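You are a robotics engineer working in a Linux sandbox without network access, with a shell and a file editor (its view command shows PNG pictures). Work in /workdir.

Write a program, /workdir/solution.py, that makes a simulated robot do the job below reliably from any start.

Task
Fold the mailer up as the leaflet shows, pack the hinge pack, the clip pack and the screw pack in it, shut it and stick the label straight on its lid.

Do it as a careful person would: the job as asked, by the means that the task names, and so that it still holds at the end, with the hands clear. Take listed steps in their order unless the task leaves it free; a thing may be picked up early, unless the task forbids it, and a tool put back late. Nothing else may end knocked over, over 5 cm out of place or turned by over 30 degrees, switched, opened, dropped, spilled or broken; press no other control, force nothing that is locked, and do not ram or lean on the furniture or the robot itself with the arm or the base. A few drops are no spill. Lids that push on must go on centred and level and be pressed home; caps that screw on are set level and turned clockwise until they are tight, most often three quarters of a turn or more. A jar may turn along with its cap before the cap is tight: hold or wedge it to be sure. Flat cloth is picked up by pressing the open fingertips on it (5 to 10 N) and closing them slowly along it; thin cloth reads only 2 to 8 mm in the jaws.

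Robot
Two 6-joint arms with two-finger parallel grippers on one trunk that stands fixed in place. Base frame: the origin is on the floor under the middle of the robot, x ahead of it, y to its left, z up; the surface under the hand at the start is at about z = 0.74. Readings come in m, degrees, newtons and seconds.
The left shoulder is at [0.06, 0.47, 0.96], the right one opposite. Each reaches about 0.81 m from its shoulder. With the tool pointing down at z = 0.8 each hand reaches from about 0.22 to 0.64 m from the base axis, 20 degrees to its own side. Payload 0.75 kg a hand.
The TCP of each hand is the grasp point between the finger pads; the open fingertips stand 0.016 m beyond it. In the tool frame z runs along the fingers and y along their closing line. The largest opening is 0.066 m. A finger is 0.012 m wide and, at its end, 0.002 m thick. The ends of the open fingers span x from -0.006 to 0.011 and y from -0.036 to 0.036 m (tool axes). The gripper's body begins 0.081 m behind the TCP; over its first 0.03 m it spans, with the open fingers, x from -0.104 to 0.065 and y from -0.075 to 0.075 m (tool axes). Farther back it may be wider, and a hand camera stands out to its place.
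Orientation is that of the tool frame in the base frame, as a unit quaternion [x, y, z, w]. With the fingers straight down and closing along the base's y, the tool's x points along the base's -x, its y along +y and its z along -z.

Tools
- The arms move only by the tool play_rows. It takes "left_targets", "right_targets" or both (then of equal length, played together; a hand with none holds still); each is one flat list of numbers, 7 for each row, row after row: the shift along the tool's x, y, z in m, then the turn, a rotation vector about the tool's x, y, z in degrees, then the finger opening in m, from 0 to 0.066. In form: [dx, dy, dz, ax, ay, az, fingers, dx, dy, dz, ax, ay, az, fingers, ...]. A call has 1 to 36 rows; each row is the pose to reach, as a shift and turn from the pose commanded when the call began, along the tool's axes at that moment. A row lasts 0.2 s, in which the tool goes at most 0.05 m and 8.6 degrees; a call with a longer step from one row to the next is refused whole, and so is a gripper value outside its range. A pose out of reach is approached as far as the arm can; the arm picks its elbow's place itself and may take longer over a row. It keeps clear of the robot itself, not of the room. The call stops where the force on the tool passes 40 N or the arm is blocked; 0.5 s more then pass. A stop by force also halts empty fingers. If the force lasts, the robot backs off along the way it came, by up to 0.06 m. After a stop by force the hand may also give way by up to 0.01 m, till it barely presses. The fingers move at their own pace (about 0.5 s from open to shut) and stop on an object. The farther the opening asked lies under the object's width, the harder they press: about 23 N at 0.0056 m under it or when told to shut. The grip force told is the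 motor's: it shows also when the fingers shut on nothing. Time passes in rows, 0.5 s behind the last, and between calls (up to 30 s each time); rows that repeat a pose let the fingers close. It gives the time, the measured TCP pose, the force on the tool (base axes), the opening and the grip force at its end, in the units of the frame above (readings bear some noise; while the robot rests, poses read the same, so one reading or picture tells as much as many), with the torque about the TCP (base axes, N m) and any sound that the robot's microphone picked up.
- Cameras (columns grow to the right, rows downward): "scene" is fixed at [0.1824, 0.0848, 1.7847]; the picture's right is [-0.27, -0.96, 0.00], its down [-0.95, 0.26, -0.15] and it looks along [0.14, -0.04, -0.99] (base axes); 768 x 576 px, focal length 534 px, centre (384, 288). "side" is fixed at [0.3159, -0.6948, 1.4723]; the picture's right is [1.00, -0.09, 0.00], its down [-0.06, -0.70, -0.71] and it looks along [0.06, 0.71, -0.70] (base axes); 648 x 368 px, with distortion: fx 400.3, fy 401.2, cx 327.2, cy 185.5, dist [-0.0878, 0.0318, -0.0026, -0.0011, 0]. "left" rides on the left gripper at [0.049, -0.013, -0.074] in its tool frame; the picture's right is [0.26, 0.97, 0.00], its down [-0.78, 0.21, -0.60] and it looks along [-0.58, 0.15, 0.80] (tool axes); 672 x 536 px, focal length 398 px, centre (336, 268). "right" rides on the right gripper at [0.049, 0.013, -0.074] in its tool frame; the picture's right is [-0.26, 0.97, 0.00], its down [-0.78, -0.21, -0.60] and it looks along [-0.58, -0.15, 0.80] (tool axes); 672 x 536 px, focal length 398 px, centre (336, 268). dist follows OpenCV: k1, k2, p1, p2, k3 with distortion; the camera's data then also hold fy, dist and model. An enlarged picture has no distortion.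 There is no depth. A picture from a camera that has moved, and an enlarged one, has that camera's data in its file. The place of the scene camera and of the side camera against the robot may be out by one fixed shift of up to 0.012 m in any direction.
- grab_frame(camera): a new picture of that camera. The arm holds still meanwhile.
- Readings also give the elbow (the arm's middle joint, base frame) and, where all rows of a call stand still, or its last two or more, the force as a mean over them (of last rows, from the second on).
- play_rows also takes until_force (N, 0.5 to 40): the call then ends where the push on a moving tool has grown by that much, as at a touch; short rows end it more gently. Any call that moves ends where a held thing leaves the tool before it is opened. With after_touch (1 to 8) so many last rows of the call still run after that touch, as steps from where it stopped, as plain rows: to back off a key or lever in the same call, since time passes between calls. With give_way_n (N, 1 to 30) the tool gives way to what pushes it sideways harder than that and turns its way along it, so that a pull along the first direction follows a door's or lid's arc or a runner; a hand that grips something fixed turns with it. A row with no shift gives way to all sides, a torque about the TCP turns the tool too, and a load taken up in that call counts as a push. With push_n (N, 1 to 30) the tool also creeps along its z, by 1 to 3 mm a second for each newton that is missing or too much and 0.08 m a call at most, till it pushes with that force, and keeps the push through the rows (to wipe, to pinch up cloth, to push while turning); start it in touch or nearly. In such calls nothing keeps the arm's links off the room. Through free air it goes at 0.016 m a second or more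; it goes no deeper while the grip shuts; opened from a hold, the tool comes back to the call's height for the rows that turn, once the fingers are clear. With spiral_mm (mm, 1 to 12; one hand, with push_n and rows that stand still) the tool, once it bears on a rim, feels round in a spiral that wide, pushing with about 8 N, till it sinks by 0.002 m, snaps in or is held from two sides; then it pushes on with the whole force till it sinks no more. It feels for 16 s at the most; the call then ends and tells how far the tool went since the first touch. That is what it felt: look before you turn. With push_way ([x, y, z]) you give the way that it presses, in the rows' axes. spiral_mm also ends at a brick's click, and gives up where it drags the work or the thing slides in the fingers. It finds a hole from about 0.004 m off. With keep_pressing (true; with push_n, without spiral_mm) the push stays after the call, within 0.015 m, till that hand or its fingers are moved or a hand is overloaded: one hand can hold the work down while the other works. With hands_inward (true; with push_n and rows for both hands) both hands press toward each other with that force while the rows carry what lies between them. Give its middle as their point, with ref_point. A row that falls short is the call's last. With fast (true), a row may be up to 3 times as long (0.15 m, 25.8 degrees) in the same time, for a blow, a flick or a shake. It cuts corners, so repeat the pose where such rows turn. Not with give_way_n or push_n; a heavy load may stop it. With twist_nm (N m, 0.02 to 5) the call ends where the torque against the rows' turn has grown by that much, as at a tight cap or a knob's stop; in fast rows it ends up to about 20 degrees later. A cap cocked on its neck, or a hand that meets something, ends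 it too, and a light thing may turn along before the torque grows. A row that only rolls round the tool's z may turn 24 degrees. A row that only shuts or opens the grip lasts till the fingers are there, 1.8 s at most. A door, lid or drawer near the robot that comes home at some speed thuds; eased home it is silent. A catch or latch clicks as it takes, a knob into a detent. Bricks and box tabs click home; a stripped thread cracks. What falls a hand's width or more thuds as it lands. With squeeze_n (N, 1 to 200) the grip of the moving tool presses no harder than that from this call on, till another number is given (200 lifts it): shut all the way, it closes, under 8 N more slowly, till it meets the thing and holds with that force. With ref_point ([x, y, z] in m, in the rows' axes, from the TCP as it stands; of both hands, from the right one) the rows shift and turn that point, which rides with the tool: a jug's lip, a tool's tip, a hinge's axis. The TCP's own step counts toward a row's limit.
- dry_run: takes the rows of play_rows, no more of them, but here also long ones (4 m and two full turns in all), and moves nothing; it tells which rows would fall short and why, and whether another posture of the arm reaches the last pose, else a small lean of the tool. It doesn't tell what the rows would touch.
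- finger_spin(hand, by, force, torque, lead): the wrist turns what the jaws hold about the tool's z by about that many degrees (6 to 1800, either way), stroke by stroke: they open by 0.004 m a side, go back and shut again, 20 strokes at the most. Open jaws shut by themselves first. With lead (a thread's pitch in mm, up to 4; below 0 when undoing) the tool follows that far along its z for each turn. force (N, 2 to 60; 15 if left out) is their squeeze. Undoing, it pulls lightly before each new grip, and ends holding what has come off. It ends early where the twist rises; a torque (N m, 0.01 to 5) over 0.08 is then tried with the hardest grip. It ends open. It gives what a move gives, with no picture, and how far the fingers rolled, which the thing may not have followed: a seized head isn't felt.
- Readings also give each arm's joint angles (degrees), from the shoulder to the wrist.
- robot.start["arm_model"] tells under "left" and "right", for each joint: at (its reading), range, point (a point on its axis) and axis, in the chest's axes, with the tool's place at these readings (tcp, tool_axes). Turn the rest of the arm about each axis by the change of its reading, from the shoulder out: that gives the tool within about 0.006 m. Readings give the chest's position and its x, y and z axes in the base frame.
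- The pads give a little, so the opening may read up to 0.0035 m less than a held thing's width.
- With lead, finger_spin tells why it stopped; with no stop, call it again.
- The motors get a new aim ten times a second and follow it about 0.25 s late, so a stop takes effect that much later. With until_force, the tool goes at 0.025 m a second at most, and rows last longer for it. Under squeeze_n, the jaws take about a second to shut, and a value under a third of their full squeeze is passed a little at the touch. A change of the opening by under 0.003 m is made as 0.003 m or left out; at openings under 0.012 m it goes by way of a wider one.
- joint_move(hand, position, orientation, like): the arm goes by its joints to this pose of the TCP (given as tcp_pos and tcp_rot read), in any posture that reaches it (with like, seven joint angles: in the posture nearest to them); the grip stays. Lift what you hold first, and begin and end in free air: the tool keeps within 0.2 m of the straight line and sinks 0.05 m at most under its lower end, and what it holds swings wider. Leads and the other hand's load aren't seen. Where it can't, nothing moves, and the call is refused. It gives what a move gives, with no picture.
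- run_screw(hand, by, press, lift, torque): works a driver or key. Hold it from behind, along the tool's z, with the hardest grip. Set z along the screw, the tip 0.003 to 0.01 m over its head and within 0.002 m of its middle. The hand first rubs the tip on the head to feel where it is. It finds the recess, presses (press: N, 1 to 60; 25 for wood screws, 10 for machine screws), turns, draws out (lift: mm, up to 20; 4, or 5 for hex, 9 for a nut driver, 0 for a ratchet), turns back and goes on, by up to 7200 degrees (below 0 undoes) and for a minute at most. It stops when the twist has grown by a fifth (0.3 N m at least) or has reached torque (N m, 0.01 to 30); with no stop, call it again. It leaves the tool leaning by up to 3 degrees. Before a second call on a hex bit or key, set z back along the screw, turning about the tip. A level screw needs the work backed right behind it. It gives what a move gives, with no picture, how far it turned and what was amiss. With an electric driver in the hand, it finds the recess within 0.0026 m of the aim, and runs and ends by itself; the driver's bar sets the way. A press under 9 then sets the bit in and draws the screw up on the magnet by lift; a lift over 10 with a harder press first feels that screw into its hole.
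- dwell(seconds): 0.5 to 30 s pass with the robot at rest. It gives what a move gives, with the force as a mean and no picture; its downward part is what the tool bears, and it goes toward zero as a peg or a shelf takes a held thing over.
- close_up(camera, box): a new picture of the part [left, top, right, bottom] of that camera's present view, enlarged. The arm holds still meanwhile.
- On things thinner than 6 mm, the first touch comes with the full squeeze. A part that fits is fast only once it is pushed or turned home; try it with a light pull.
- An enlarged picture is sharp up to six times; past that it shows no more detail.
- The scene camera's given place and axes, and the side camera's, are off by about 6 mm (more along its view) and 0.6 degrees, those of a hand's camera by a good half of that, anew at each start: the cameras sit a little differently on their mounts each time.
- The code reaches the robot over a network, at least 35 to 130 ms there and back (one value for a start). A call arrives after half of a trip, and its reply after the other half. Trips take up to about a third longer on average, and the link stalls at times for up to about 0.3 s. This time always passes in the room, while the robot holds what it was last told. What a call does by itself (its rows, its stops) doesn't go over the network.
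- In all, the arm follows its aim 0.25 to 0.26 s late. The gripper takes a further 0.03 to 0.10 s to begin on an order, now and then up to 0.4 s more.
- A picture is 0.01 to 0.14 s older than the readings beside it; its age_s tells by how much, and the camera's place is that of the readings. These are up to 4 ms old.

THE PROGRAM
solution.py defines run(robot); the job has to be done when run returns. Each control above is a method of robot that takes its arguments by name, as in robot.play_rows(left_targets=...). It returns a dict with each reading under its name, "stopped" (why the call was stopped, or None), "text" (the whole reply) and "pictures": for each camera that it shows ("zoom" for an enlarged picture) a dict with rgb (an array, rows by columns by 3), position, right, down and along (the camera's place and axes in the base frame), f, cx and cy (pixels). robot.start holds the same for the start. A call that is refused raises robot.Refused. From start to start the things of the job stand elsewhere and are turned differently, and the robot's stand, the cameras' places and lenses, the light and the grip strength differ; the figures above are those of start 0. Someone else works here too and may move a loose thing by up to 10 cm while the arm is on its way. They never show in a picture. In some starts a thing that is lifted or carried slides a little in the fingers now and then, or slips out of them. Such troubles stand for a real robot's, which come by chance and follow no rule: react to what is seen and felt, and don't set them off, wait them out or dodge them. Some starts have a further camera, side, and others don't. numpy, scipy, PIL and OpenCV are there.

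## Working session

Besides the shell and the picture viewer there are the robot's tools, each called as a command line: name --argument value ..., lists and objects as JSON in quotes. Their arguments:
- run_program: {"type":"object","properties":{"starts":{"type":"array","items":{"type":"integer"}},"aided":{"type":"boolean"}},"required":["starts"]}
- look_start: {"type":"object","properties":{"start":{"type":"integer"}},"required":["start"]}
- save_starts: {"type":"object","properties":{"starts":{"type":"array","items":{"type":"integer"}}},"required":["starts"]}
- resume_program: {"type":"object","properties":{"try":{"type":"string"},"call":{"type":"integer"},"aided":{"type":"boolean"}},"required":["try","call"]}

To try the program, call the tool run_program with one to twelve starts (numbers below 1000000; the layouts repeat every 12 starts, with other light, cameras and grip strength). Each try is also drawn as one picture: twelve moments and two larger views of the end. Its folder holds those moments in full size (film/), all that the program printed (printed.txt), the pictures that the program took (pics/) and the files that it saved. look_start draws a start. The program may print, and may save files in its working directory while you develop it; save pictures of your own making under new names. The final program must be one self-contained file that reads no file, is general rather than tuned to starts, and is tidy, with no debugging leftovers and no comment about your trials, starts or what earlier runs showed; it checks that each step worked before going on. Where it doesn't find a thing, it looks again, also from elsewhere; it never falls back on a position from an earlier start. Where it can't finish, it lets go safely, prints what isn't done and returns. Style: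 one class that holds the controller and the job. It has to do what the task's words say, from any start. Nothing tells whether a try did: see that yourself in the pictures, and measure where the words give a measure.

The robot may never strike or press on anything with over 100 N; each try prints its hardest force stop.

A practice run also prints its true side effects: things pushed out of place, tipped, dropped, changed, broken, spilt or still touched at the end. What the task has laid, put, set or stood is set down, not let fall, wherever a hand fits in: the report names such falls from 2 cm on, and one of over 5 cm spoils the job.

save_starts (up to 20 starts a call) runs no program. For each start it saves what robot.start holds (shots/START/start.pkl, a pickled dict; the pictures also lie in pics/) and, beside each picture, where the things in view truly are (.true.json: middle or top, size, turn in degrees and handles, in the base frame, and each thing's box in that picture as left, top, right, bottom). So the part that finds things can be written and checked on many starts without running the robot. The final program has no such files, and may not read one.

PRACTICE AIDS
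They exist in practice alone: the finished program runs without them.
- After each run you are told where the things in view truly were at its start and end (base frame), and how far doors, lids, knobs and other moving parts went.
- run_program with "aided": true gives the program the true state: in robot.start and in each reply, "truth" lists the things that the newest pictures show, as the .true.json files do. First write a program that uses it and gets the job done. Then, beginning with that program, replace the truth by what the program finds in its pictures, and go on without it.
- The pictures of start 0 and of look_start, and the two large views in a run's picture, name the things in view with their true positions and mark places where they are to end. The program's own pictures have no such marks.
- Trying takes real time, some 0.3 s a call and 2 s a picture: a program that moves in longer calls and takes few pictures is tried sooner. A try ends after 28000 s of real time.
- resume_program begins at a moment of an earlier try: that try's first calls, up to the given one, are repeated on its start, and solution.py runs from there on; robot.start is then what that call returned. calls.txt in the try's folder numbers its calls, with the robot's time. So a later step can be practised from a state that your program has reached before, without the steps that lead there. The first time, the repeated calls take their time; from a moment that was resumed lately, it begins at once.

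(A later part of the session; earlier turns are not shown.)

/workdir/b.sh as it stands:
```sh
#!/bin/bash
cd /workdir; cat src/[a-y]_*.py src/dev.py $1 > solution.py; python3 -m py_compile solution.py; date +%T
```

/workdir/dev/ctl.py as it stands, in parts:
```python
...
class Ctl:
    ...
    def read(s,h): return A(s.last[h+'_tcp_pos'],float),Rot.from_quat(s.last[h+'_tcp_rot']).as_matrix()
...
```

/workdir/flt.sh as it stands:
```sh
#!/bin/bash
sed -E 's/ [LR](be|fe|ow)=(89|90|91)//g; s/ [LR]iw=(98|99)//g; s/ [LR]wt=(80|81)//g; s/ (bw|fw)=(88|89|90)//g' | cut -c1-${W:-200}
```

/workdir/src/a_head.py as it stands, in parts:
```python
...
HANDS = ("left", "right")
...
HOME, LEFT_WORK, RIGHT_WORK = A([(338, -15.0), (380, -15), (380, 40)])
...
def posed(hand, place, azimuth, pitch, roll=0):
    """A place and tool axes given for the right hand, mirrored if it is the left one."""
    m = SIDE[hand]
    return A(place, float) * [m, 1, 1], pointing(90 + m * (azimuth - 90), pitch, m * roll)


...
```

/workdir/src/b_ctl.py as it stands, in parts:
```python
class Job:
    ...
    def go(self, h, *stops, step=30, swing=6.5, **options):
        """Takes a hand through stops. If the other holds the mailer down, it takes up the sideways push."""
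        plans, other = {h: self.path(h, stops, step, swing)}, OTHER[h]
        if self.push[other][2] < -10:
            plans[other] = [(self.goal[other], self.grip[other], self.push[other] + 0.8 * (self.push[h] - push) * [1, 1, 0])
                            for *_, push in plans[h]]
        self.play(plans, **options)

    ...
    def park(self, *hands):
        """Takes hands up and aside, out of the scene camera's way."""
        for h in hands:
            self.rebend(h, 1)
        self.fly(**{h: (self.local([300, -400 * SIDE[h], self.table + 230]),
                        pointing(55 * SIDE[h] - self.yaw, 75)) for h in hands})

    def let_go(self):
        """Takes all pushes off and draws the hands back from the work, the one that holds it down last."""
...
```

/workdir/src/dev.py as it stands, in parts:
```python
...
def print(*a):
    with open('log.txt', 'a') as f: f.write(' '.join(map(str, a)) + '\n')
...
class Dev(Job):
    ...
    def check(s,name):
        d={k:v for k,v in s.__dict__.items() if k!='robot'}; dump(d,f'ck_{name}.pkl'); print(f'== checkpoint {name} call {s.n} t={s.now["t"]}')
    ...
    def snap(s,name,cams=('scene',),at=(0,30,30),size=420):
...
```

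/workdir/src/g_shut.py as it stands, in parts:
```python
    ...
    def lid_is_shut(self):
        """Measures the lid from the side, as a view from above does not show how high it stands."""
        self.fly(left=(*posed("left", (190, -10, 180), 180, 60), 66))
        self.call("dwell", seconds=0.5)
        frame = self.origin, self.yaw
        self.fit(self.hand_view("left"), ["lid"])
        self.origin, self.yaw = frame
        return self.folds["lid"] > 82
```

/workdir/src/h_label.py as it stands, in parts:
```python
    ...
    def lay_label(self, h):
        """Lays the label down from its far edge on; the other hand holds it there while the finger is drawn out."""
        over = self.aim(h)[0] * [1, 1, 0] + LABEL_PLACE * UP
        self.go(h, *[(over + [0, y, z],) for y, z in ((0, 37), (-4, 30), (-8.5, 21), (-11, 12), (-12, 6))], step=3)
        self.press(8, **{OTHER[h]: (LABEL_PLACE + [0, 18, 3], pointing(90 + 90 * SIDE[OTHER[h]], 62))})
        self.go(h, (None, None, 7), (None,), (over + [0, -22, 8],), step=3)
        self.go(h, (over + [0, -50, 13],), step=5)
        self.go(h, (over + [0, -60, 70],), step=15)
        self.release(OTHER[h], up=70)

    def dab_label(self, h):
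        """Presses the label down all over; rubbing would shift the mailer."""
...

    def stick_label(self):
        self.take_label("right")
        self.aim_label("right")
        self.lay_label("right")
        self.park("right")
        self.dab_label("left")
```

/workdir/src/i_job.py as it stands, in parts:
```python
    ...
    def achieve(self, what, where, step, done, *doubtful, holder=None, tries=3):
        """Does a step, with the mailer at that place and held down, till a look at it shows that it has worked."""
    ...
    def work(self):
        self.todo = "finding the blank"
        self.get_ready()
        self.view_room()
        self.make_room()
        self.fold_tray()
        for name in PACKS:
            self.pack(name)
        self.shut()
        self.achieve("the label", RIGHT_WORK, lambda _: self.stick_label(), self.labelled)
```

View /workdir/tmp/a.png

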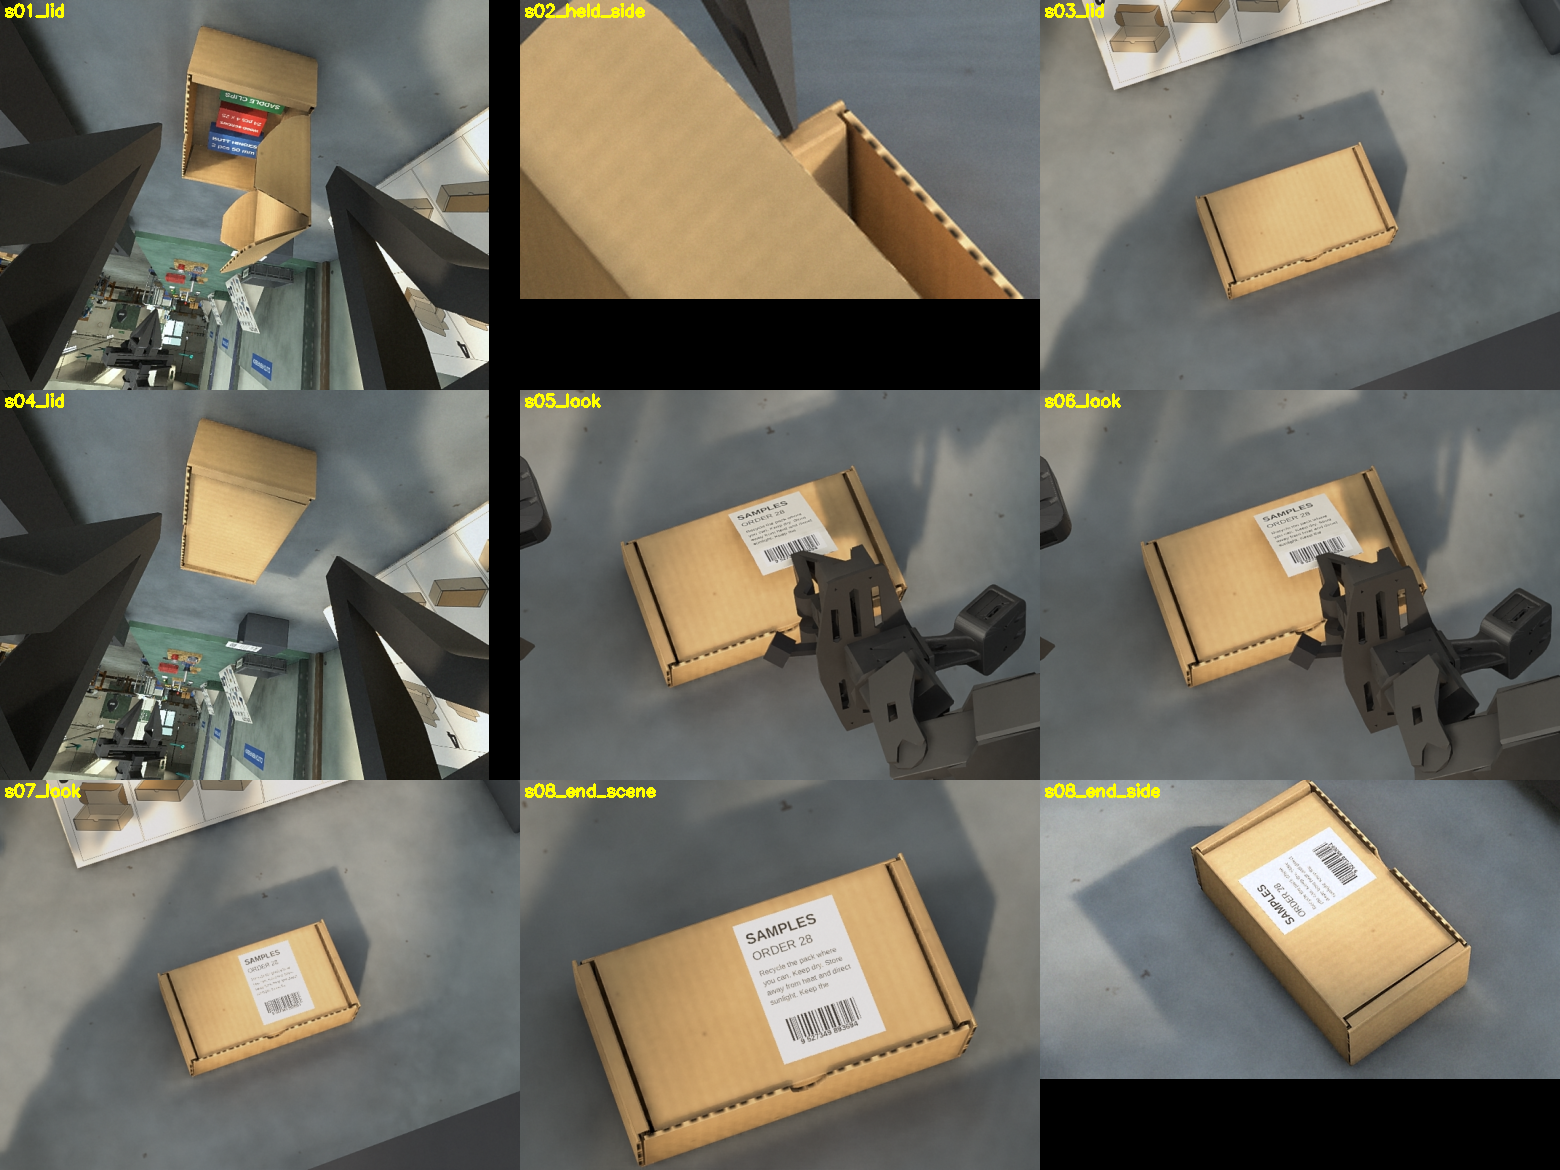

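```bash
cd /workdir && python3 - <<'E'
p='src/g_shut.py'; s=open(p).read()
s=s.replace('posed("left", (190, -10, 180), 180, 60)','posed("left", (190, -25, 135), 180, 55)').replace('self.folds["lid"] > 82','self.folds["lid"] > 78')
open(p,'w').write(s)
p='src/h_label.py'; s=open(p).read()
s=s.replace("""        self.go(h, (over + [0, -50, 13],), step=5)
        self.go(h, (over + [0, -60, 70],), step=15)
""","""        self.go(h, (over + [0, -42, 12],), step=5)
        self.go(h, (over + [25, -42, 30],), (over + [60, -25, 80],), step=15)
""")
s=s.replace("""        self.park("right")
        self.dab_label("left")
""","").replace("\n\n\n    def stick_label","\n\n    def stick_label")
open(p,'w').write(s)
p='src/i_job.py'; s=open(p).read()
s=s.replace("""        self.achieve("the label", RIGHT_WORK, lambda _: self.stick_label(), self.labelled)""",
"""        self.achieve("the label", RIGHT_WORK, lambda _: self.stick_label(), self.labelled)
        self.achieve("pressing the label down", RIGHT_WORK, lambda _: self.dab_label("left"), self.lid_is_shut)
        self.park(*HANDS)""")
open(p,'w').write(s)
E
cat > dev/full.py <<'E'
def main(robot):
    j=Dev(robot)
    try: j.work(); print('ALL DONE')
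    except Trouble as t:
        print('NOT DONE',j.todo,t); j.let_go()
    j.snap('end',size=400); j.check('end')
E
./b.sh dev/full.py
```

```text
11:43:22
```

run_program --starts '[0,4,11]' --aided true

```text
start 0: the program ran to its end; ended at 869 s after 571 calls; force stops 0; side effects: clip pack was let fall 2 cm into its place; picture: runs/089_start0/film.png
truly, at the start (base frame, m): mailer middle [0.317, 0.055, 0.741], turned -78.0 degrees; hinge pack middle [0.272, 0.342, 0.748], turned -142.0 degrees; mailer inside top [0.321, 0.055, 0.743], turned -78.0 degrees; clip pack middle [0.572, 0.273, 0.748], turned -105.0 degrees; screw pack middle [0.392, 0.307, 0.748], turned 17.0 degrees; label middle [0.462, -0.352, 0.815], turned -79.0 degrees; mailer right outer wall middle [0.343, -0.069, 0.741], turned to -0.0 degrees (shut 90.0, open 0.0); mailer right wall top middle [0.35, -0.099, 0.741], turned to 0.0 degrees (shut 90.0, open 0.0); mailer left back ear middle [0.371, 0.187, 0.741], turned to 0.0 degrees (shut 90.0, open 0.0); mailer right back ear middle [0.42, -0.045, 0.741], turned to 0.0 degrees (shut 90.0, open 0.0); mailer left lid wing middle [0.454, 0.193, 0.741], turned to 0.0 degrees (shut 90.0, open 0.0); mailer right inner wall middle [0.356, -0.128, 0.741], turned to 0.0 degrees (shut 90.0, open 0.0); mailer right front ear middle [0.263, -0.078, 0.741], turned to -0.0 degrees (shut 90.0, open 0.0); mailer left inner wall middle [0.278, 0.238, 0.741], turned to 0.0 degrees (shut 90.0, open 0.0); mailer left wall top middle [0.284, 0.208, 0.741], turned to 0.0 degrees (shut 90.0, open 0.0); mailer left outer wall middle [0.291, 0.178, 0.741], turned to -0.0 degrees (shut 90.0, open 0.0)
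truly, at the end (base frame, m): mailer middle [0.309, -0.046, 0.741], turned -61.0 degrees; hinge pack middle [0.33, -0.079, 0.751], turned 32.0 degrees; mailer inside top [0.312, -0.045, 0.743], turned -61.0 degrees; clip pack middle [0.379, 0.081, 0.748], turned -173.0 degrees; screw pack middle [0.392, 0.307, 0.748], turned 17.0 degrees; label middle [0.462, -0.352, 0.815], turned -79.0 degrees; label feeder middle [0.501, -0.344, 0.777], turned -79.0 degrees; mailer right lid wing middle [0.391, -0.124, 0.847], turned to 0.1 degrees (shut 90.0, open 0.0); mailer right wall top middle [0.355, -0.13, 0.797], turned to 80.7 degrees (shut 90.0, open 0.0); mailer right front ear middle [0.328, -0.145, 0.768], turned to 89.5 degrees (shut 90.0, open 0.0); mailer right outer wall middle [0.356, -0.133, 0.769], turned to 89.6 degrees (shut 90.0, open 0.0); mailer right inner wall middle [0.353, -0.127, 0.771], turned to 98.5 degrees (shut 90.0, open 0.0); mailer left lid wing middle [0.285, 0.062, 0.845], turned to 13.2 degrees (shut 90.0, open 0.0); mailer tuck flap middle [0.318, -0.041, 0.918], turned to 0.1 degrees (shut 90.0, open 0.0); mailer right back ear middle [0.381, -0.116, 0.767], turned to 89.5 degrees (shut 90.0, open 0.0); mailer front wall middle [0.261, -0.072, 0.769], turned to 89.5 degrees (shut 90.0, open 0.0)
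truly, parts that move: mailer right outer wall turns from 90 (shut) to 0 (open) degrees: -0 at the start, -0 to 90.5 on the way, 89.6 at the end; mailer right wall top turns from 90 (shut) to 0 (open) degrees: 0 at the start, -0.1 to 98.9 on the way, 80.7 at the end; mailer left back ear turns from 90 (shut) to 0 (open) degrees: 0 at the start, -26.7 to 144 on the way, 89.5 at the end; mailer right back ear turns from 90 (shut) to 0 (open) degrees: 0 at the start, -12.2 to 159.4 on the way, 89.5 at the end; mailer left lid wing turns from 90 (shut) to 0 (open) degrees: 0 at the start, 0 to 32.9 on the way, 13.2 at the end; mailer right inner wall turns from 90 (shut) to 0 (open) degrees: 0 at the start, 0 to 110.6 on the way, 98.5 at the end; mailer right front ear turns from 90 (shut) to 0 (open) degrees: -0 at the start, -44 to 152.2 on the way, 89.5 at the end; mailer left inner wall turns from 90 (shut) to 0 (open) degrees: 0 at the start, 0 to 109.9 on the way, 96.3 at the end

start 4: the program ran to its end; ended at 1007 s after 603 calls; force stops 0; side effects: none; picture: runs/089_start4/film.png
truly, at the start (base frame, m): mailer middle [0.445, 0.052, 0.741], turned 132.0 degrees; hinge pack middle [0.326, 0.297, 0.748], turned 48.0 degrees; mailer inside top [0.442, 0.049, 0.743], turned 132.0 degrees; clip pack middle [0.466, 0.257, 0.748], turned -32.0 degrees; screw pack middle [0.52, 0.369, 0.748], turned -151.0 degrees; label middle [0.499, -0.4, 0.815], turned -89.0 degrees; mailer right inner wall middle [0.32, 0.191, 0.741], turned to 0.0 degrees (shut 90.0, open 0.0); mailer right wall top middle [0.34, 0.169, 0.741], turned to 0.0 degrees (shut 90.0, open 0.0); mailer lid middle [0.324, -0.056, 0.741], turned to -0.0 degrees (shut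 90.0, open 0.0); mailer right outer wall middle [0.361, 0.146, 0.741], turned to -0.0 degrees (shut 90.0, open 0.0); mailer back wall middle [0.384, -0.002, 0.741], turned to -0.0 degrees (shut 90.0, open 0.0); mailer right front ear middle [0.425, 0.194, 0.741], turned to -0.0 degrees (shut 90.0, open 0.0); mailer left lid wing middle [0.395, -0.136, 0.741], turned to 0.0 degrees (shut 90.0, open 0.0); mailer tuck flap middle [0.268, -0.107, 0.741], turned to -0.0 degrees (shut 90.0, open 0.0); mailer left back ear middle [0.464, -0.09, 0.741], turned to 0.0 degrees (shut 90.0, open 0.0); mailer right lid wing middle [0.252, 0.023, 0.741], turned to 0.0 degrees (shut 90.0, open 0.0)
truly, at the end (base frame, m): mailer middle [0.288, -0.042, 0.741], turned -31.0 degrees; hinge pack middle [0.327, -0.06, 0.751], turned 56.0 degrees; mailer inside top [0.291, -0.039, 0.743], turned -31.0 degrees; clip pack middle [0.388, 0.093, 0.748], turned 177.0 degrees; screw pack middle [0.52, 0.369, 0.748], turned -151.0 degrees; label middle [0.499, -0.4, 0.815], turned -89.0 degrees; label feeder middle [0.539, -0.399, 0.777], turned -89.0 degrees; mailer right front ear middle [0.354, -0.118, 0.768], turned to 89.5 degrees (shut 90.0, open 0.0); mailer right wall top middle [0.37, -0.091, 0.797], turned to 84.0 degrees (shut 90.0, open 0.0); mailer right outer wall middle [0.373, -0.093, 0.769], turned to 89.5 degrees (shut 90.0, open 0.0); mailer front wall middle [0.261, -0.089, 0.769], turned to 89.5 degrees (shut 90.0, open 0.0); mailer right inner wall middle [0.367, -0.089, 0.77], turned to 95.2 degrees (shut 90.0, open 0.0); mailer right lid wing middle [0.406, -0.054, 0.85], turned to 0.1 degrees (shut 90.0, open 0.0); mailer left lid wing middle [0.221, 0.053, 0.85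], turned to 9.7 degrees (shut 90.0, open 0.0); mailer tuck flap middle [0.313, -0.002, 0.925], turned to 0.3 degrees (shut 90.0, open 0.0); mailer right back ear middle [0.385, -0.066, 0.767], turned to 89.5 degrees (shut 90.0, open 0.0)
truly, parts that move: mailer right inner wall turns from 90 (shut) to 0 (open) degrees: 0 at the start, 0 to 109 on the way, 95.2 at the end; mailer right wall top turns from 90 (shut) to 0 (open) degrees: 0 at the start, -0.1 to 99 on the way, 84 at the end; mailer lid turns from 90 (shut) to 0 (open) degrees: -0 at the start, -0.1 to 8.8 on the way, 1.5 at the end; mailer right outer wall turns from 90 (shut) to 0 (open) degrees: -0 at the start, -0 to 90.5 on the way, 89.5 at the end; mailer back wall turns from 90 (shut) to 0 (open) degrees: -0 at the start, -0 to 147.3 on the way, 91.1 at the end; mailer right front ear turns from 90 (shut) to 0 (open) degrees: -0 at the start, -54.3 to 161.7 on the way, 89.5 at the end; mailer left lid wing turns from 90 (shut) to 0 (open) degrees: 0 at the start, 0 to 26.2 on the way, 9.7 at the end; mailer tuck flap turns from 90 (shut) to 0 (open) degrees: -0 at the start, -0 to 0.3 on the way, 0.3 at the end

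start 11: the program ran to its end; ended at 864 s after 536 calls; force stops 0; side effects: none; picture: runs/089_start11/film.png
truly, at the start (base frame, m): mailer middle [0.342, 0.01, 0.741], turned -81.0 degrees; hinge pack middle [0.405, 0.233, 0.748], turned 148.0 degrees; mailer inside top [0.346, 0.011, 0.743], turned -81.0 degrees; clip pack middle [0.309, 0.279, 0.748], turned -5.0 degrees; screw pack middle [0.574, 0.427, 0.748], turned 124.0 degrees; label middle [0.455, -0.428, 0.815], turned -66.0 degrees; mailer left back ear middle [0.403, 0.14, 0.741], turned to 0.0 degrees (shut 90.0, open 0.0); mailer left inner wall middle [0.313, 0.195, 0.741], turned to 0.0 degrees (shut 90.0, open 0.0); mailer left lid wing middle [0.486, 0.141, 0.741], turned to 0.0 degrees (shut 90.0, open 0.0); mailer right outer wall middle [0.362, -0.114, 0.741], turned to -0.0 degrees (shut 90.0, open 0.0); mailer left wall top middle [0.317, 0.165, 0.741], turned to 0.0 degrees (shut 90.0, open 0.0); mailer right wall top middle [0.367, -0.145, 0.741], turned to 0.0 degrees (shut 90.0, open 0.0); mailer right front ear middle [0.282, -0.12, 0.741], turned to -0.0 degrees (shut 90.0, open 0.0); mailer right inner wall middle [0.371, -0.175, 0.741], turned to 0.0 degrees (shut 90.0, open 0.0); mailer left outer wall middle [0.322, 0.134, 0.741], turned to -0.0 degrees (shut 90.0, open 0.0); mailer right back ear middle [0.44, -0.095, 0.741], turned to 0.0 degrees (shut 90.0, open 0.0)
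truly, at the end (base frame, m): mailer middle [0.413, -0.235, 0.812], turned 15.0 degrees; hinge pack middle [0.399, 0.033, 0.748], turned 0.0 degrees; mailer inside top [0.413, -0.235, 0.808], turned 15.0 degrees; clip pack middle [0.309, 0.279, 0.748], turned -5.0 degrees; screw pack middle [0.574, 0.427, 0.748], turned 124.0 degrees; label middle [0.455, -0.428, 0.815], turned -66.0 degrees; mailer left front ear middle [0.312, -0.224, 0.83], turned to 89.5 degrees (shut 90.0, open 0.0); mailer left outer wall middle [0.311, -0.235, 0.802], turned to 89.5 degrees (shut 90.0, open 0.0); mailer left inner wall middle [0.318, -0.234, 0.802], turned to 84.7 degrees (shut 90.0, open 0.0); mailer left back ear middle [0.318, -0.247, 0.774], turned to 89.5 degrees (shut 90.0, open 0.0); mailer front wall middle [0.401, -0.19, 0.852], turned to 89.5 degrees (shut 90.0, open 0.0); mailer left wall top middle [0.308, -0.21, 0.791], turned to 94.5 degrees (shut 90.0, open 0.0); label feeder middle [0.492, -0.411, 0.777], turned -66.0 degrees; mailer back wall middle [0.412, -0.231, 0.752], turned to 90.4 degrees (shut 90.0, open 0.0); mailer left lid wing middle [0.289, -0.181, 0.744], turned to 8.5 degrees (shut 90.0, open 0.0); mailer right front ear middle [0.496, -0.176, 0.83], turned to 89.5 degrees (shut 90.0, open 0.0)
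truly, parts that move: mailer left back ear turns from 90 (shut) to 0 (open) degrees: 0 at the start, -27.8 to 143 on the way, 89.5 at the end; mailer left inner wall turns from 90 (shut) to 0 (open) degrees: 0 at the start, 0 to 109.3 on the way, 84.7 at the end; mailer left lid wing turns from 90 (shut) to 0 (open) degrees: 0 at the start, 0 to 31.6 on the way, 8.5 at the end; mailer right outer wall turns from 90 (shut) to 0 (open) degrees: -0 at the start, -0 to 90.4 on the way, 89.5 at the end; mailer left wall top turns from 90 (shut) to 0 (open) degrees: 0 at the start, -1.3 to 94.5 on the way, 94.5 at the end; mailer right wall top turns from 90 (shut) to 0 (open) degrees: 0 at the start, 0 to 99.2 on the way, 85.4 at the end; mailer right front ear turns from 90 (shut) to 0 (open) degrees: -0 at the start, -54 to 149.4 on the way, 89.5 at the end; mailer right inner wall turns from 90 (shut) to 0 (open) degrees: 0 at the start, 0 to 99.9 on the way, 93.9 at the end
```

```bash
cd /workdir; cat runs/089_start0/log.txt | grep -v '^== check' | ./flt.sh | cut -c1-170
```

```text
locate hinge pack (array([278.69, 344.95, 739.59]), np.float64(35.91061529589857), array([70, 42, 17])) 33.66379004957786
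locate clip pack (array([576.93, 277.1 , 739.59]), np.float64(74.91842882411387), array([70, 36, 17])) 13.470328367352014
locate screw pack (array([397.92, 309.19, 739.59]), np.float64(16.185454076151537), array([55, 36, 17])) 13.064448376143021
===== raising the lid 0 128 137.9
crank 4.5 -2.0 -1.1 [-1.34 -0.77  2.11] False
held t=208.5 l p=[-98.6   9.8 132.1] err=[-1.9 -0.2 -0.1] rot=[-0.   0.4 -0.1] op=66.0
  ##  box [ 2. -9.  1.] 0 tilt 0  Llidwing=25 lid=7
  ## look box [ 2. -9.  1.] 0 tilt 0  Llidwing=14
     fit 0.953 [344.1  -8.1] -87.7 front=-2 back=48
===== the front wall 0 168 218.3
  ## look box [ 3. -9.  1.] -1 tilt 0  
     fit 0.949 [383.1 -19. ] -86.4 front=-2 back=45
crank 6.5 0.1 -0.0 [0.49 1.46 3.34] False
  ## cranked box [ 3. -9.  1.] -1 tilt 0  bw=44 fw=20
  more 7.3 2.3
  more 5.3 4.0
  more 3.9 5
held t=281.3 l p=[37.7  4.5 35.4] err=[ 2.3 -3.6 -0.7] rot=[ 0.5  0.7 -0.5] op=66.0
  ##  box [ 3. -9.  1.] -1 tilt 0  bw=44 fw=151 Lfe=-44 Rfe=-44
  ## look box [ 3. -9.  1.] 0 tilt 0  Lfe=-22 Rfe=-22
     fit 0.961 [385.7 -18.3] -86.6 front=90 back=44
===== the back wall 0 213 290.6
held t=320.7 l p=[-82.7 -31.4 102.1] err=[-2.7 -1.2  0.1] rot=[ 0.6  0.6 -0.7] op=0.0
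  ##  box [  3. -12.   2.] 1 tilt 0  Lfe=-22 Llidwing=14 lid=5 Rfe=-22
  more 12.1 2.2
  more 8.3 3.8
  more 4.6 4.7
  more 2.4 5
held t=346.4 l p=[-70.6 -10.5  39.3] err=[-0.6 -6.5  2.2] rot=[ 3.3  1.4 -3.9] op=0.0
  ##  box [  2. -18.   2.] 2 tilt 0  bw=147 Lbe=-27 Lfe=-22 Llidwing=14 lid=5
  ## look box [  3. -10.   1.] -1 tilt 0  Llidwing=14 Rbe=-12 Rfe=-22
     fit 0.919 [377.2 -17.4] -84.2 front=90 back=88
===== the left ears 0 241 356.0
  ## look box [ 3. -9.  1.] 0 tilt 0  Llidwing=14 Rbe=-12 Rfe=-22
     fit 0.916 [378.1 -15.9] -86.0 front=90 back=87
  more -4.3 -0.5
  more -4.5 -1.0
  more -3.8 -1.5
held t=410.5 l p=[-63.  -29.3  29.1] err=[2.4 1.8 0.7] rot=[-0.  -0.2  0.1] op=0.0
  ##  box [ 2. -9.  1.] 0 tilt 0  fw=79 Lbe=-12 Lfe=146 Rbe=-12 Rfe=-22
held t=435.3 l p=[-65.7  35.1  29.7] err=[-0.3  2.4  0. ] rot=[0.1 0.1 0.4] op=0.0
  ##  box [ 2. -9.  1.] 0 tilt 0  bw=74 Lbe=144 Lfe=84 Llidwing=14 Rbe=-12 Rfe=-22
nudged t=446.7 l p=[-72.7  52.9  71.1] err=[-2.7  4.5  1.7] rot=[ 0.6 -0.1  0.4] op=0.0
  ##  box [  2. -10.   1.] 0 tilt 0  bw=92 fw=79 Lbe=85 Llidwing=13 lid=1 Rbe=-12 Rfe=-22
nudged t=459.6 l p=[-73.5 -60.1  47.4] err=[ 2.5 -8.1 -0.2] rot=[-0.1 -0.  -0.6] op=0.0
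  ##  box [  2. -10.   1.] 0 tilt 0  fw=92 Lbe=85 Lfe=84 Rbe=-12 Rfe=-22
  ## look box [ 2. -9.  1.] -1 tilt 0  Llidwing=13 Rbe=-12 Rfe=-22
     fit 0.937 [376.8 -17.9] -85.3 front=91 back=87 frontEL=87 backEL=88
===== the left side wall 0 288 468.2
crank 4.0 -0.5 0.6 [1.75 0.69 2.22] False
  ## cranked box [ 2. -9.  1.] -1 tilt 0  Lfe=84 Liw=12 Rbe=-12 Rfe=-22
  ## raised box [ 3. -8.  1.] -1 tilt 0  Liw=44 Lwt=65 Rbe=-12 Rfe=-22
  ## look box [ 3. -9.  1.] 0 tilt 0  Liw=23 Llidwing=12 Lwt=36 Rbe=-12 Rfe=-22
     fit 0.964 [378.3 -20.8] -85.8 front=89 back=81 outerL=50 topL=41(36) innerL=21(23)
===== the left inner wall 0 313 518.5
  ##  box [ 3. -9.  1.] 0 tilt 0  fw=87 Lbe=94 Lfe=106 Liw=39 Lwt=73 Rbe=-12 Rfe=-22
STOP 324 stopped in row 8 (left hand): the held thing left the tool; the commanded pose is now the measured one
  ##  box [ 3. -9.  1.] 0 tilt 0  fw=87 Liw=76 Lwt=84 Rbe=-12 Rfe=-22
STOP 328 stopped in row 2 (left hand): the held thing left the tool; the commanded pose is now the measured one
  ##  box [ 3. -9.  1.] -1 tilt 0  fw=87 Liw=109 Lwt=71 Rbe=-12 Rfe=-22
  ##  box [ 3. -8.  1.] -1 tilt 0  fw=87 Liw=105 Lwt=76 Rbe=-12 Rfe=-22
TEXT 343 558.6 heard: click, click
  ##  box [ 3. -8.  1.] -1 tilt 0  Llidwing=12 Rbe=-12 Rfe=-22
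clicks 2
  ## look box [  3. -10.   1.] 0 tilt 0  Llidwing=12 Rbe=-12 Rfe=-22
     fit 0.691 [381.4 -21.6] -86.0 front=88 back=88 outerL=89(90) topL=101(80) innerL=94
  ## look box [ 3. -9.  1.] 0 tilt 0  Llidwing=12 Rbe=-12 Rfe=-22
     fit 0.916 [380.8 -21.7] -85.9 front=89 back=87 outerL=89(90) topL=84(80) innerL=90
===== the right ears 0 354 569.1
  ## look box [ 3. -9.  1.] -1 tilt 0  Llidwing=12 Rfe=-22
     fit 0.951 [375.5  38.3] -86.1 front=89 back=88
  more -1.6 -0.2
  more -2.2 -0.4
  more -2.2 -0.7
  more -2.0 -0.9
held t=625.7 r p=[ 63.6 -31.   28.5] err=[-1.8  0.7 -0.4] rot=[ 0.5 -0.2  0.3] op=0.0
  ##  box [ 3. -9.  1.] -1 tilt 0  Rbe=-12 Rfe=150
held t=651.4 r p=[66.3 33.1 28.4] err=[ 0.8  1.  -0.7] rot=[-0.1  0.3 -0.4] op=0.0
  ##  box [ 3. -9.  1.] 0 tilt 0  Rbe=159
  ## look box [ 2. -9.  1.] 0 tilt 0  Llidwing=12
     fit 0.954 [375.5  38.1] -86.0 front=90 back=88 frontER=91 backER=96
===== the right side wall 0 396 661.3
crank 4.0 -0.6 2.1 [ 0.23 -1.98 -0.04] False
  ## cranked box [ 2. -9.  1.] -1 tilt 0  Riw=10
  ## raised box [ 3. -8.  1.] 0 tilt 0  Riw=28 Rwt=79
  ## look box [ 2. -9.  1.] 0 tilt 0  Llidwing=12 Riw=14 Rwt=44
     fit 0.994 [377.9  37.9] -85.5 front=90 back=88 outerR=50 topR=53(44) innerR=7(14)
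===== the right inner wall 0 423 712.6
  ##  box [ 3. -9.  1.] 0 tilt 0  Rbe=95 Riw=25 Rwt=83
  ##  box [ 3. -9.  1.] 0 tilt 0  Rbe=93 Riw=59 Rwt=99
STOP 439 stopped in row 2 (right hand): the held thing left the tool; the commanded pose is now the measured one
  ##  box [ 3. -8.  1.] 0 tilt 0  Riw=110 Rwt=70
TEXT 444 746.0 heard: click, click
  ##  box [ 3. -8.  1.] 0 tilt 0  Riw=100
  ##  box [ 3. -8.  1.] 0 tilt 0 
clicks 2
  ## look box [ 3. -9.  1.] -1 tilt 0  Llidwing=12
     fit 0.981 [378.4  37.3] -85.4 front=90 back=89 outerR=90 topR=50(80) innerR=53
locate hinge pack (array([278.71, 344.8 , 739.59]), np.float64(36.11970076734972), array([70, 42, 17])) 31.45127584127151
===== the hinge pack 0 462 765.2
seen hinge pack (array([278.49, 344.84, 739.59]), np.float64(38.26445508011372), array([70, 42, 17])) 13.098202502095017 [-0.22  0.04  0.  ]
near singular 470 left [ 45.  14. 136. -32.  13. -89.]
near singular 472 left [ 46.  12. 134. -25.  17. -96.]
  ## look box [ 3. -9.  1.] -1 tilt 0  Llidwing=12
     fit 0.974 [378.4  37.5] -85.4 front=90 back=89
locate hinge pack (array([390.88, -10.28, 739.59]), np.float64(4.055411941059144), array([70, 42, 17])) 57.94093928881661
locate clip pack (array([576.87, 277.1 , 739.59]), np.float64(74.84550321795662), array([70, 36, 17])) 14.30822284155057
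===== the clip pack 0 486 800.9
seen clip pack (array([578.33, 278.11, 739.59]), np.float64(75.33010009597727), array([70, 36, 17])) 16.194595069197316 [1.46 1.01 0.  ]
  ## look box [ 67. -45.   1.] 35 tilt 0  Llidwing=13
     fit 0.089 [360.9  15.5] -96.3 front=98(90) back=95
  ## look box [ 2. 12.  1.] 180 tilt 0  Llidwing=13
     fit 0.614 [320.7 -42.1] 119.4 front=93(90) back=89
  ## look box [ 2. 11.  1.] 180 tilt 0  Llidwing=13
     fit 0.569 [319.8 -42.6] 119.3 front=92(90) back=89
locate clip pack (array([387.26,  84.37, 739.59]), np.float64(7.564242643851383), array([70, 36, 17])) 14.837616178032686
===== the clip pack 1 515 832.2
Trouble with the clip pack: the left hand cannot reach [ 379. -116.  831.]
  ## look box [ 2. 12.  1.] 180 tilt 0  Llidwing=13
     fit 0.613 [320.5 -42.2] 119.4 front=93(90) back=89
  ## look box [ 2. 11.  1.] 180 tilt 0  Llidwing=13
     fit 0.593 [319.5 -42.4] 119.5 front=92(90) back=90
  ## look box [ 2. 12.  1.] 180 tilt 0  Llidwing=13
     fit 0.576 [320.3 -42.2] 119.4 front=94(90) back=89
locate clip pack (array([387.31,  84.39, 739.59]), np.float64(7.496835842993276), array([70, 36, 17])) 15.228014999295356
===== the clip pack 2 526 838.3
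Trouble with the clip pack: the left hand cannot reach [ 378. -116.  831.]
  ## look box [2. 9. 1.] 180 tilt 0  Llidwing=13
     fit 0.488 [318.1 -43.5] 119.2 front=90(90) back=91
  ## look box [ 2. 12.  1.] 180 tilt 0  Llidwing=13
     fit 0.603 [320.1 -42.2] 119.4 front=93(90) back=89
  ## look box [ 2. 11.  1.] 180 tilt 0  Llidwing=13
     fit 0.551 [320.  -42.4] 119.4 front=93(90) back=89
locate clip pack (array([387.38,  84.43, 739.59]), np.float64(7.410878637756465), array([70, 36, 17])) 15.218288660883161
===== the clip pack 3 537 844.3
Trouble with the clip pack: the left hand cannot reach [ 378. -116.  831.]
  ## look box [ 2. 11.  1.] 180 tilt 0  Llidwing=13
     fit 0.536 [319.9 -42.5] 119.3 front=93(90) back=89
  ## look box [ 2. 12.  1.] 180 tilt 0  Llidwing=13
     fit 0.612 [321.  -41.9] 119.2 front=94(90) back=88
  ## look box [ 2. 10.  1.] 180 tilt 0  Llidwing=13
     fit 0.575 [319.  -42.8] 119.3 front=91(90) back=90
locate clip pack (array([387.29,  84.41, 739.59]), np.float64(187.49122129817798), array([70, 36, 17])) 14.883626960222653
===== the clip pack 4 548 850.1
Trouble with the clip pack: the left hand cannot reach [ 379. -116.  831.]
  ## look box [ 2. 12.  1.] 180 tilt 0  Llidwing=13
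     fit 0.592 [320.5 -42.2] 119.3 front=94(90) back=89
  ## look box [ 2. 11.  1.] 180 tilt 0  Llidwing=13
     fit 0.533 [319.9 -42.4] 119.3 front=93(90) back=89
  ## look box [ 2. 12.  1.] 180 tilt 0  Llidwing=13
     fit 0.569 [320.6 -42. ] 119.4 front=94(90) back=89
locate clip pack (array([387.35,  84.37, 739.59]), np.float64(7.520443496874908), array([70, 36, 17])) 15.386052608604583
===== the clip pack 5 559 856.1
Trouble with the clip pack: the left hand cannot reach [ 378. -116.  831.]
  ## look box [ 2. 12.  1.] 180 tilt 0  Llidwing=13
     fit 0.54 [320.6 -42.3] 119.2 front=94(90) back=88
  ## look box [ 2. 12.  1.] 180 tilt 0  Llidwing=13
     fit 0.581 [320.2 -42.1] 119.4 front=94(90) back=89
  ## look box [ 2. 12.  1.] 180 tilt 0  Llidwing=13
     fit 0.616 [320.1 -42.2] 119.4 front=93(90) back=89
locate clip pack (array([387.34,  84.41, 739.59]), np.float64(7.518403790410131), array([70, 36, 17])) 16.538556230487274
NOT DONE the clip pack 6 tries did not do it
  ## end box [ 2. 12.  1.] 180 tilt 0  Llidwing=13
```

```bash
cd /workdir && for s in 4 11; do echo ---- $s; grep -v '^== check' runs/089_start$s/log.txt | grep -v -E '^held|^nudged|  more|^  ##  box' | ./flt.sh | cut -c1-170 | head -75; done; ls runs/089_start0 runs/089_start0/film | head -80
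```

```text
---- 4
locate hinge pack (array([328.08, 292.64, 739.79]), np.float64(47.72145438671461), array([70, 42, 17])) 23.42967595996197
locate clip pack (array([465.95, 250.7 , 739.79]), np.float64(147.49695990592951), array([70, 36, 17])) 8.392042464279628
slide clip pack [465.95 250.7  756.79] [460.   290.   756.79]
locate clip pack (array([459.37, 293.36, 739.79]), np.float64(147.9507713844325), array([70, 36, 17])) 7.607179040823484
locate screw pack (array([521.11, 361.88, 739.79]), np.float64(28.74448769114553), array([55, 36, 17])) 9.921783064118681
===== raising the lid 0 171 205.5
crank 4.5 -1.0 1.0 [-2.22 -0.48 -3.01] False
  ## look box [-4.  2.  1.] 1 tilt 0  
     fit 0.949 [339.9  -8.2] -92.9 front=2 back=49
===== the front wall 0 211 276.5
  ## look box [-4.  3.  1.] 1 tilt 0  
     fit 0.937 [381.1 -20.1] -91.7 front=2 back=45
crank 6.5 -1.1 0.4 [-0.43 -2.11 -0.22] False
  ## cranked box [-4.  3.  1.] 1 tilt 0  bw=45 fw=17
  ## look box [-5.  3.  1.] 0 tilt 0  Lfe=-29 Rfe=-29
     fit 0.887 [383.3 -19.6] -92.4 front=93 back=45
===== the back wall 0 261 352.6
  ## look box [-5.  3.  1.] 1 tilt 0  Llidwing=10 Rbe=-12 Rfe=-29
     fit 0.835 [379.1 -20. ] -91.2 front=93 back=87
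===== the left ears 0 291 421.3
  ## look box [-5.  3.  1.] 1 tilt 0  Llidwing=9 Rbe=-12 Rfe=-29
     fit 0.941 [380.8 -21.5] -91.2 front=93 back=87 frontEL=87 backEL=87
===== the left side wall 0 329 512.1
crank 4.0 -0.3 -1.5 [0.17 1.51 0.2 ] False
  ## cranked box [-5.  3.  1.] 1 tilt 0  fw=92 Lfe=84 Liw=3 Lwt=8 Rbe=-12 Rfe=-29
  ## raised box [-4.  4.  1.] 0 tilt 0  Liw=16 Lwt=91 Rbe=-12 Rfe=-29
  ## look box [-5.  3.  1.] 1 tilt 0  Liw=7 Llidwing=9 Lwt=52 Rbe=-12 Rfe=-29
     fit 0.933 [382.1 -25.6] -91.8 front=91 back=86 outerL=51 topL=59(52) innerL=12(7)
===== the left inner wall 0 357 562.4
STOP 371 stopped in row 2 (left hand): the held thing left the tool; the commanded pose is now the measured one
TEXT 376 593.3 heard: click, click
clicks 2
  ## look box [-4.  3.  1.] 1 tilt 0  Llidwing=9 Lwt=82 Rbe=-12 Rfe=-29
     fit 0.925 [384.7 -26.4] -92.1 front=90 back=88 outerL=90 topL=82(82) innerL=90
===== the right ears 0 390 610.4
  ## look box [-4.  2.  1.] 1 tilt 0  Liw=97 Llidwing=9 Lwt=82
     fit 0.913 [378.1  37.7] -92.9 front=90 back=88
  ## look box [-4.  2.  1.] 1 tilt 0  Liw=97 Llidwing=9 Lwt=82
     fit 0.956 [378.9  36.6] -92.8 front=90 back=88 frontER=94 backER=87
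===== the right side wall 0 429 695.9
crank 4.0 -1.1 -0.4 [ 2.33 -3.16 -0.43] False
  ## cranked box [-4.  2.  1.] 1 tilt 0  Liw=97 Lwt=82 Rbe=87 Rfe=93 Riw=1 Rwt=9
  ## raised box [-7.  4.  1.] 2 tilt 0  Liw=97 Lwt=82 Rfe=93 Riw=15 Rwt=88
  ## look box [-4.  2.  1.] 0 tilt 0  Liw=97 Llidwing=9 Lwt=82 Riw=6 Rwt=50
     fit 0.953 [380.9  38.7] -91.2 front=90 back=88 outerR=47 topR=62(50) innerR=20(6)
===== the right side wall 1 454 742.6
  ## cranked box [-4.  2.  1.] 0 tilt 0  Liw=97 Llidwing=9 Lwt=82 Riw=6 Rwt=50
  ## raised box [-4.  2.  1.] 0 tilt 0  Liw=97 Lwt=82 Rfe=93 Riw=12 Row=87 Rwt=93
  ## look box [-4.  3.  1.] 1 tilt 0  Liw=97 Llidwing=9 Lwt=82 Riw=6 Rwt=54
     fit 0.973 [380.3  38.8] -91.2 front=90 back=88 outerR=52 topR=55(54) innerR=3(6)
===== the right inner wall 0 470 775.8
TEXT 488 803.9 heard: click, click
clicks 2
  ## look box [-5.  2.  1.] 0 tilt 0  Liw=97 Llidwing=9 Lwt=82 Rwt=84
     fit 0.97 [381.5  38.5] -91.4 front=91 back=89 outerR=90 topR=56(84) innerR=90
locate hinge pack (array([327.91, 292.52, 739.79]), np.float64(47.86486509471832), array([70, 42, 17])) 21.21384247885407
===== the hinge pack 0 502 819.7
seen hinge pack (array([326.72, 292.  , 739.79]), np.float64(47.21516966379196), array([70, 42, 17])) 7.685673111173111 [-1.19 -0.52  0.  ]
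near singular 509 left [  40.   15.  134.  -18.   10. -122.]
near singular 510 left [  42.   13.  132.  -17.   14. -123.]
  ## look box [-5.  2.  1.] 0 tilt 0  Liw=97 Llidwing=9 Lwt=82 Rwt=84
     fit 0.956 [381.5  38.3] -91.3 front=91 back=89
locate hinge pack (array([386.39,  -5.28, 739.79]), np.float64(-2.6904910264579205), array([70, 42, 17])) 55.201856120206884
locate clip pack (array([459.42, 293.31, 739.79]), np.float64(-32.08864880495446), array([70, 36, 17])) 7.146494365756905
===== the clip pack 0 527 849.8
seen clip pack (array([459.96, 293.76, 739.79]), np.float64(-32.145218633548645), array([70, 36, 17])) 2.0144901667500537 [0.54 0.45 0.  ]
  ## look box [ 63. -79.   1.] 58 tilt 0  Llidwing=10 Riw=95 Rwt=84
     fit 0.095 [366.2  22.3] -89.3 front=95(90) back=108
  ## look box [-0.  4.  1.] 1 tilt 0  Llidwing=10 Riw=95 Rwt=84
     fit 0.888 [286.1 -45.5] -31.7 front=89(90) back=91
locate clip pack (array([386.09,  87.95, 739.79]), np.float64(-3.202128811816048), array([70, 36, 17])) 7.291470812804852
===== the clip pack 1 552 881.2
TEXT 553 893.0 left hand out of reach, approached as far as the arm can: row 25 (row 25: the arm would meet the robot's body; short by 0.016 m and 0.0 degrees)
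Trouble with the clip pack: a hand fell short of its way
  ## look box [-0.  4.  1.] 1 tilt 0  Llidwing=10 Riw=95 Rwt=84
---- 11
locate hinge pack (array([408.96, 229.97, 739.4 ]), np.float64(-31.745002934171175), array([70, 42, 17])) 21.599098344760197
slide hinge pack [408.96 229.97 756.4 ] [400.  290.  756.4]
locate hinge pack (array([397.49, 290.92, 739.4 ]), np.float64(148.44812155815987), array([70, 42, 17])) 31.95325472923879
locate clip pack (array([313.85, 275.85, 739.4 ]), np.float64(-5.133532957966858), array([70, 36, 17])) 14.024666230684009
locate screw pack (array([577.24, 420.87, 739.4 ]), np.float64(123.42624850043859), array([55, 36, 17])) 17.855569337750136
===== raising the lid 0 140 159.0
crank 4.5 -1.4 -0.3 [-0.39 -0.2   1.12] False
  ## look box [-2. -2.  2.] 1 tilt 0  
     fit 0.96 [343.4 -12.6] -89.5 front=3 back=48
===== the front wall 0 180 231.4
  ## look box [-2. -1.  2.] 1 tilt 0  
     fit 0.949 [378.5 -18.2] -88.6 front=4 back=46
crank 6.5 -2.6 0.1 [0.44 3.17 5.8 ] False
  ## cranked box [-2. -1.  2.] 0 tilt 0  bw=45 fw=22
  ## look box [-2. -2.  2.] 1 tilt 0  Lfe=-28 Rfe=-28
     fit 0.915 [381. -17.] -89.8 front=92 back=45
===== the back wall 0 230 306.8
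  ## look box [-2. -2.  2.] 1 tilt 0  Llidwing=12 Rbe=-13 Rfe=-28
     fit 0.877 [376.7 -16.1] -88.9 front=92 back=89
===== the left ears 0 257 371.0
  ## look box [-3. -2.  2.] 1 tilt 0  Llidwing=12 Rbe=-13 Rfe=-28
     fit 0.934 [376.8 -18.5] -88.0 front=92 back=88 frontEL=87 backEL=88
===== the left side wall 0 294 463.9
crank 4.0 -0.3 -5.1 [-1.11 -2.26 -1.86] False
  ## cranked box [-3. -2.  2.] 1 tilt 0  fw=92 Lfe=85 Liw=10 Lwt=-1 Rbe=-13 Rfe=-28
  ## raised box [-0.  0.  2.] 0 tilt 0  Liw=55 Lwt=56 Rbe=-13 Rfe=-28
  ## look box [-2. -1.  2.] 1 tilt 0  Liw=30 Llidwing=12 Lwt=31 Rbe=-13 Rfe=-28
     fit 0.965 [379.4 -21.7] -88.8 front=90 back=85 outerL=50 topL=40(31) innerL=23(30)
===== the left inner wall 0 327 519.8
TEXT 347 552.4 heard: click, click
clicks 2
  ## look box [-2. -2.  2.] 1 tilt 0  Llidwing=12 Rbe=-13 Rfe=-28
     fit 0.928 [380.2 -24.7] -89.1 front=89 back=88 outerL=89 topL=96(80) innerL=91
===== the right ears 0 361 569.6
  ## look box [-3. -2.  2.] 1 tilt 0  Llidwing=12
     fit 0.924 [378.1  39.3] -89.9 front=90 back=89
  ## look box [-2. -3.  2.] 1 tilt 0  Llidwing=12
     fit 0.96 [378.8  39.4] -89.9 front=89 back=89 frontER=88 backER=90
===== the right side wall 0 403 656.8
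crank 4.0 -0.6 1.2 [ 1.07 -2.49  0.13] False
  ## cranked box [-1. -2.  2.] 1 tilt 0  Riw=3 Rwt=7
  ## raised box [-2. -1.  2.] 1 tilt 0  Riw=16 Rwt=89
  ## look box [-2. -2.  2.] 0 tilt 0  Llidwing=12 Riw=7 Rwt=51
     fit 0.966 [381.2  39.4] -89.4 front=89 back=89 outerR=49 topR=52(51) innerR=7(7)
===== the right side wall 1 433 707.8
  ## cranked box [-2. -2.  2.] 0 tilt 0  Llidwing=12 Riw=7 Rwt=51
  ## raised box [-1. -2.  2.] 0 tilt 0  Riw=13 Row=86 Rwt=94
  ## look box [-2. -2.  2.] 0 tilt 0  Llidwing=12 Riw=7 Rwt=54
     fit 0.96 [382.4  37.3] -89.5 front=89 back=89 outerR=50 topR=51(54) innerR=12(7)
===== the right side wall 2 451 742.4
  ## cranked box [-2. -2.  2.] 0 tilt 0  Llidwing=12 Riw=7 Rwt=54
  ## raised box [-2. -2.  2.] 0 tilt 0  Riw=13 Row=84 Rwt=94
  ## look box [-2. -2.  2.] 0 tilt 0  Llidwing=12 Riw=7 Rwt=55
     fit 0.969 [382.3  37.7] -89.5 front=90 back=88 outerR=50 topR=51(55) innerR=12(7)
===== the right inner wall 0 468 776.1
STOP 484 stopped in row 2 (right hand): the held thing left the tool; the commanded pose is now the measured one
TEXT 485 803.0 heard: click, click
clicks 2
  ## look box [-1. -2.  2.] 1 tilt 0  Llidwing=12 Rwt=82
     fit 0.958 [382.8  37.9] -89.5 front=90 back=89 outerR=89 topR=133(82) innerR=62
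locate hinge pack (array([397.95, 291.12, 739.4 ]), np.float64(-31.553185144126736), array([70, 42, 17])) 29.806334736291323
===== the hinge pack 0 506 825.4
seen hinge pack (array([398.27, 291.16, 739.4 ]), np.float64(-31.948450060210305), array([70, 42, 17])) 11.735692358984938 [0.32 0.03 0.  ]
near singular 517 left [  40.   15.  134.  -21.   13. -121.]
near singular 518 left [  42.   13.  132.  -17.   16. -123.]
Trouble with the hinge pack: a hand fell short of its way
  ## look box [254.  43.  73.] 106 tilt 113  Liw=85 Llidwing=8 Lwt=94
     fit 0.003 [372.8  19.9] -90.7 front=90(90) back=89(90)
  ## look box [ 11. 105.  73.] 163 tilt 113  Liw=85 Llidwing=8 Lwt=94
     fit 0.173 [ 367.  -140.2] -148.4 front=89(90) back=91(90)
  ## look box [ 12. 105.  73.] 163 tilt 113  Liw=85 Llidwing=8 Lwt=94
     fit 0.145 [ 367.  -140.3] -147.7 front=88(90) back=91(90)
NOT DONE the hinge pack the mailer is not as it should be
  ## end box [ 11. 105.  73.] 163 tilt 113  Liw=85 Llidwing=8 Lwt=94
runs/089_start0:
calls.txt
ck_end.pkl
ck_raising_the_lid0.pkl
ck_the_back_wall0.pkl
ck_the_clip_pack0.pkl
ck_the_clip_pack1.pkl
ck_the_clip_pack2.pkl
ck_the_clip_pack3.pkl
ck_the_clip_pack4.pkl
ck_the_clip_pack5.pkl
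ck_the_front_wall0.pkl
ck_the_hinge_pack0.pkl
ck_the_left_ears0.pkl
ck_the_left_inner_wall0.pkl
ck_the_left_side_wall0.pkl
ck_the_right_ears0.pkl
ck_the_right_inner_wall0.pkl
ck_the_right_side_wall0.pkl
film
film.png
g01_back.pkl
g02_look.pkl
g03_front.pkl
g04_back.pkl
g05_look.pkl
g06_frontEL_backEL_front_back.pkl
g07_outerL.pkl
g08_outerL.pkl
g09_outerL.pkl
g10_look.pkl
g11_frontER_backER_front_back.pkl
g12_outerR.pkl
g13_outerR.pkl
g14_look.pkl
g15_look.pkl
g16_look.pkl
g17_front_back.pkl
g18_look.pkl
g19_look.pkl
g20_front_back.pkl
g21_look.pkl
g22_look.pkl
g23_front_back.pkl
g24_look.pkl
g25_look.pkl
g26_front_back.pkl
g27_look.pkl
g28_look.pkl
g29_front_back.pkl
g30_look.pkl
g31_look.pkl
g32_front_back.pkl
log.txt
pics
printed.txt
s01_back.png
s02_look.png
s03_front.png
s04_back.png
s05_look.png
s06_frontEL_backEL_front_back.png
s07_outerL.png
s08_outerL.png
s09_outerL.png
s10_look.png
s11_frontER_backER_front_back.png
s12_outerR.png
s13_outerR.png
s14_look.png
s15_look.png
s16_look.png
s17_front_back.png
s18_look.png
s19_look.png
s20_front_back.png
s21_look.png
s22_look.png
s23_front_back.png
s24_look.png
```

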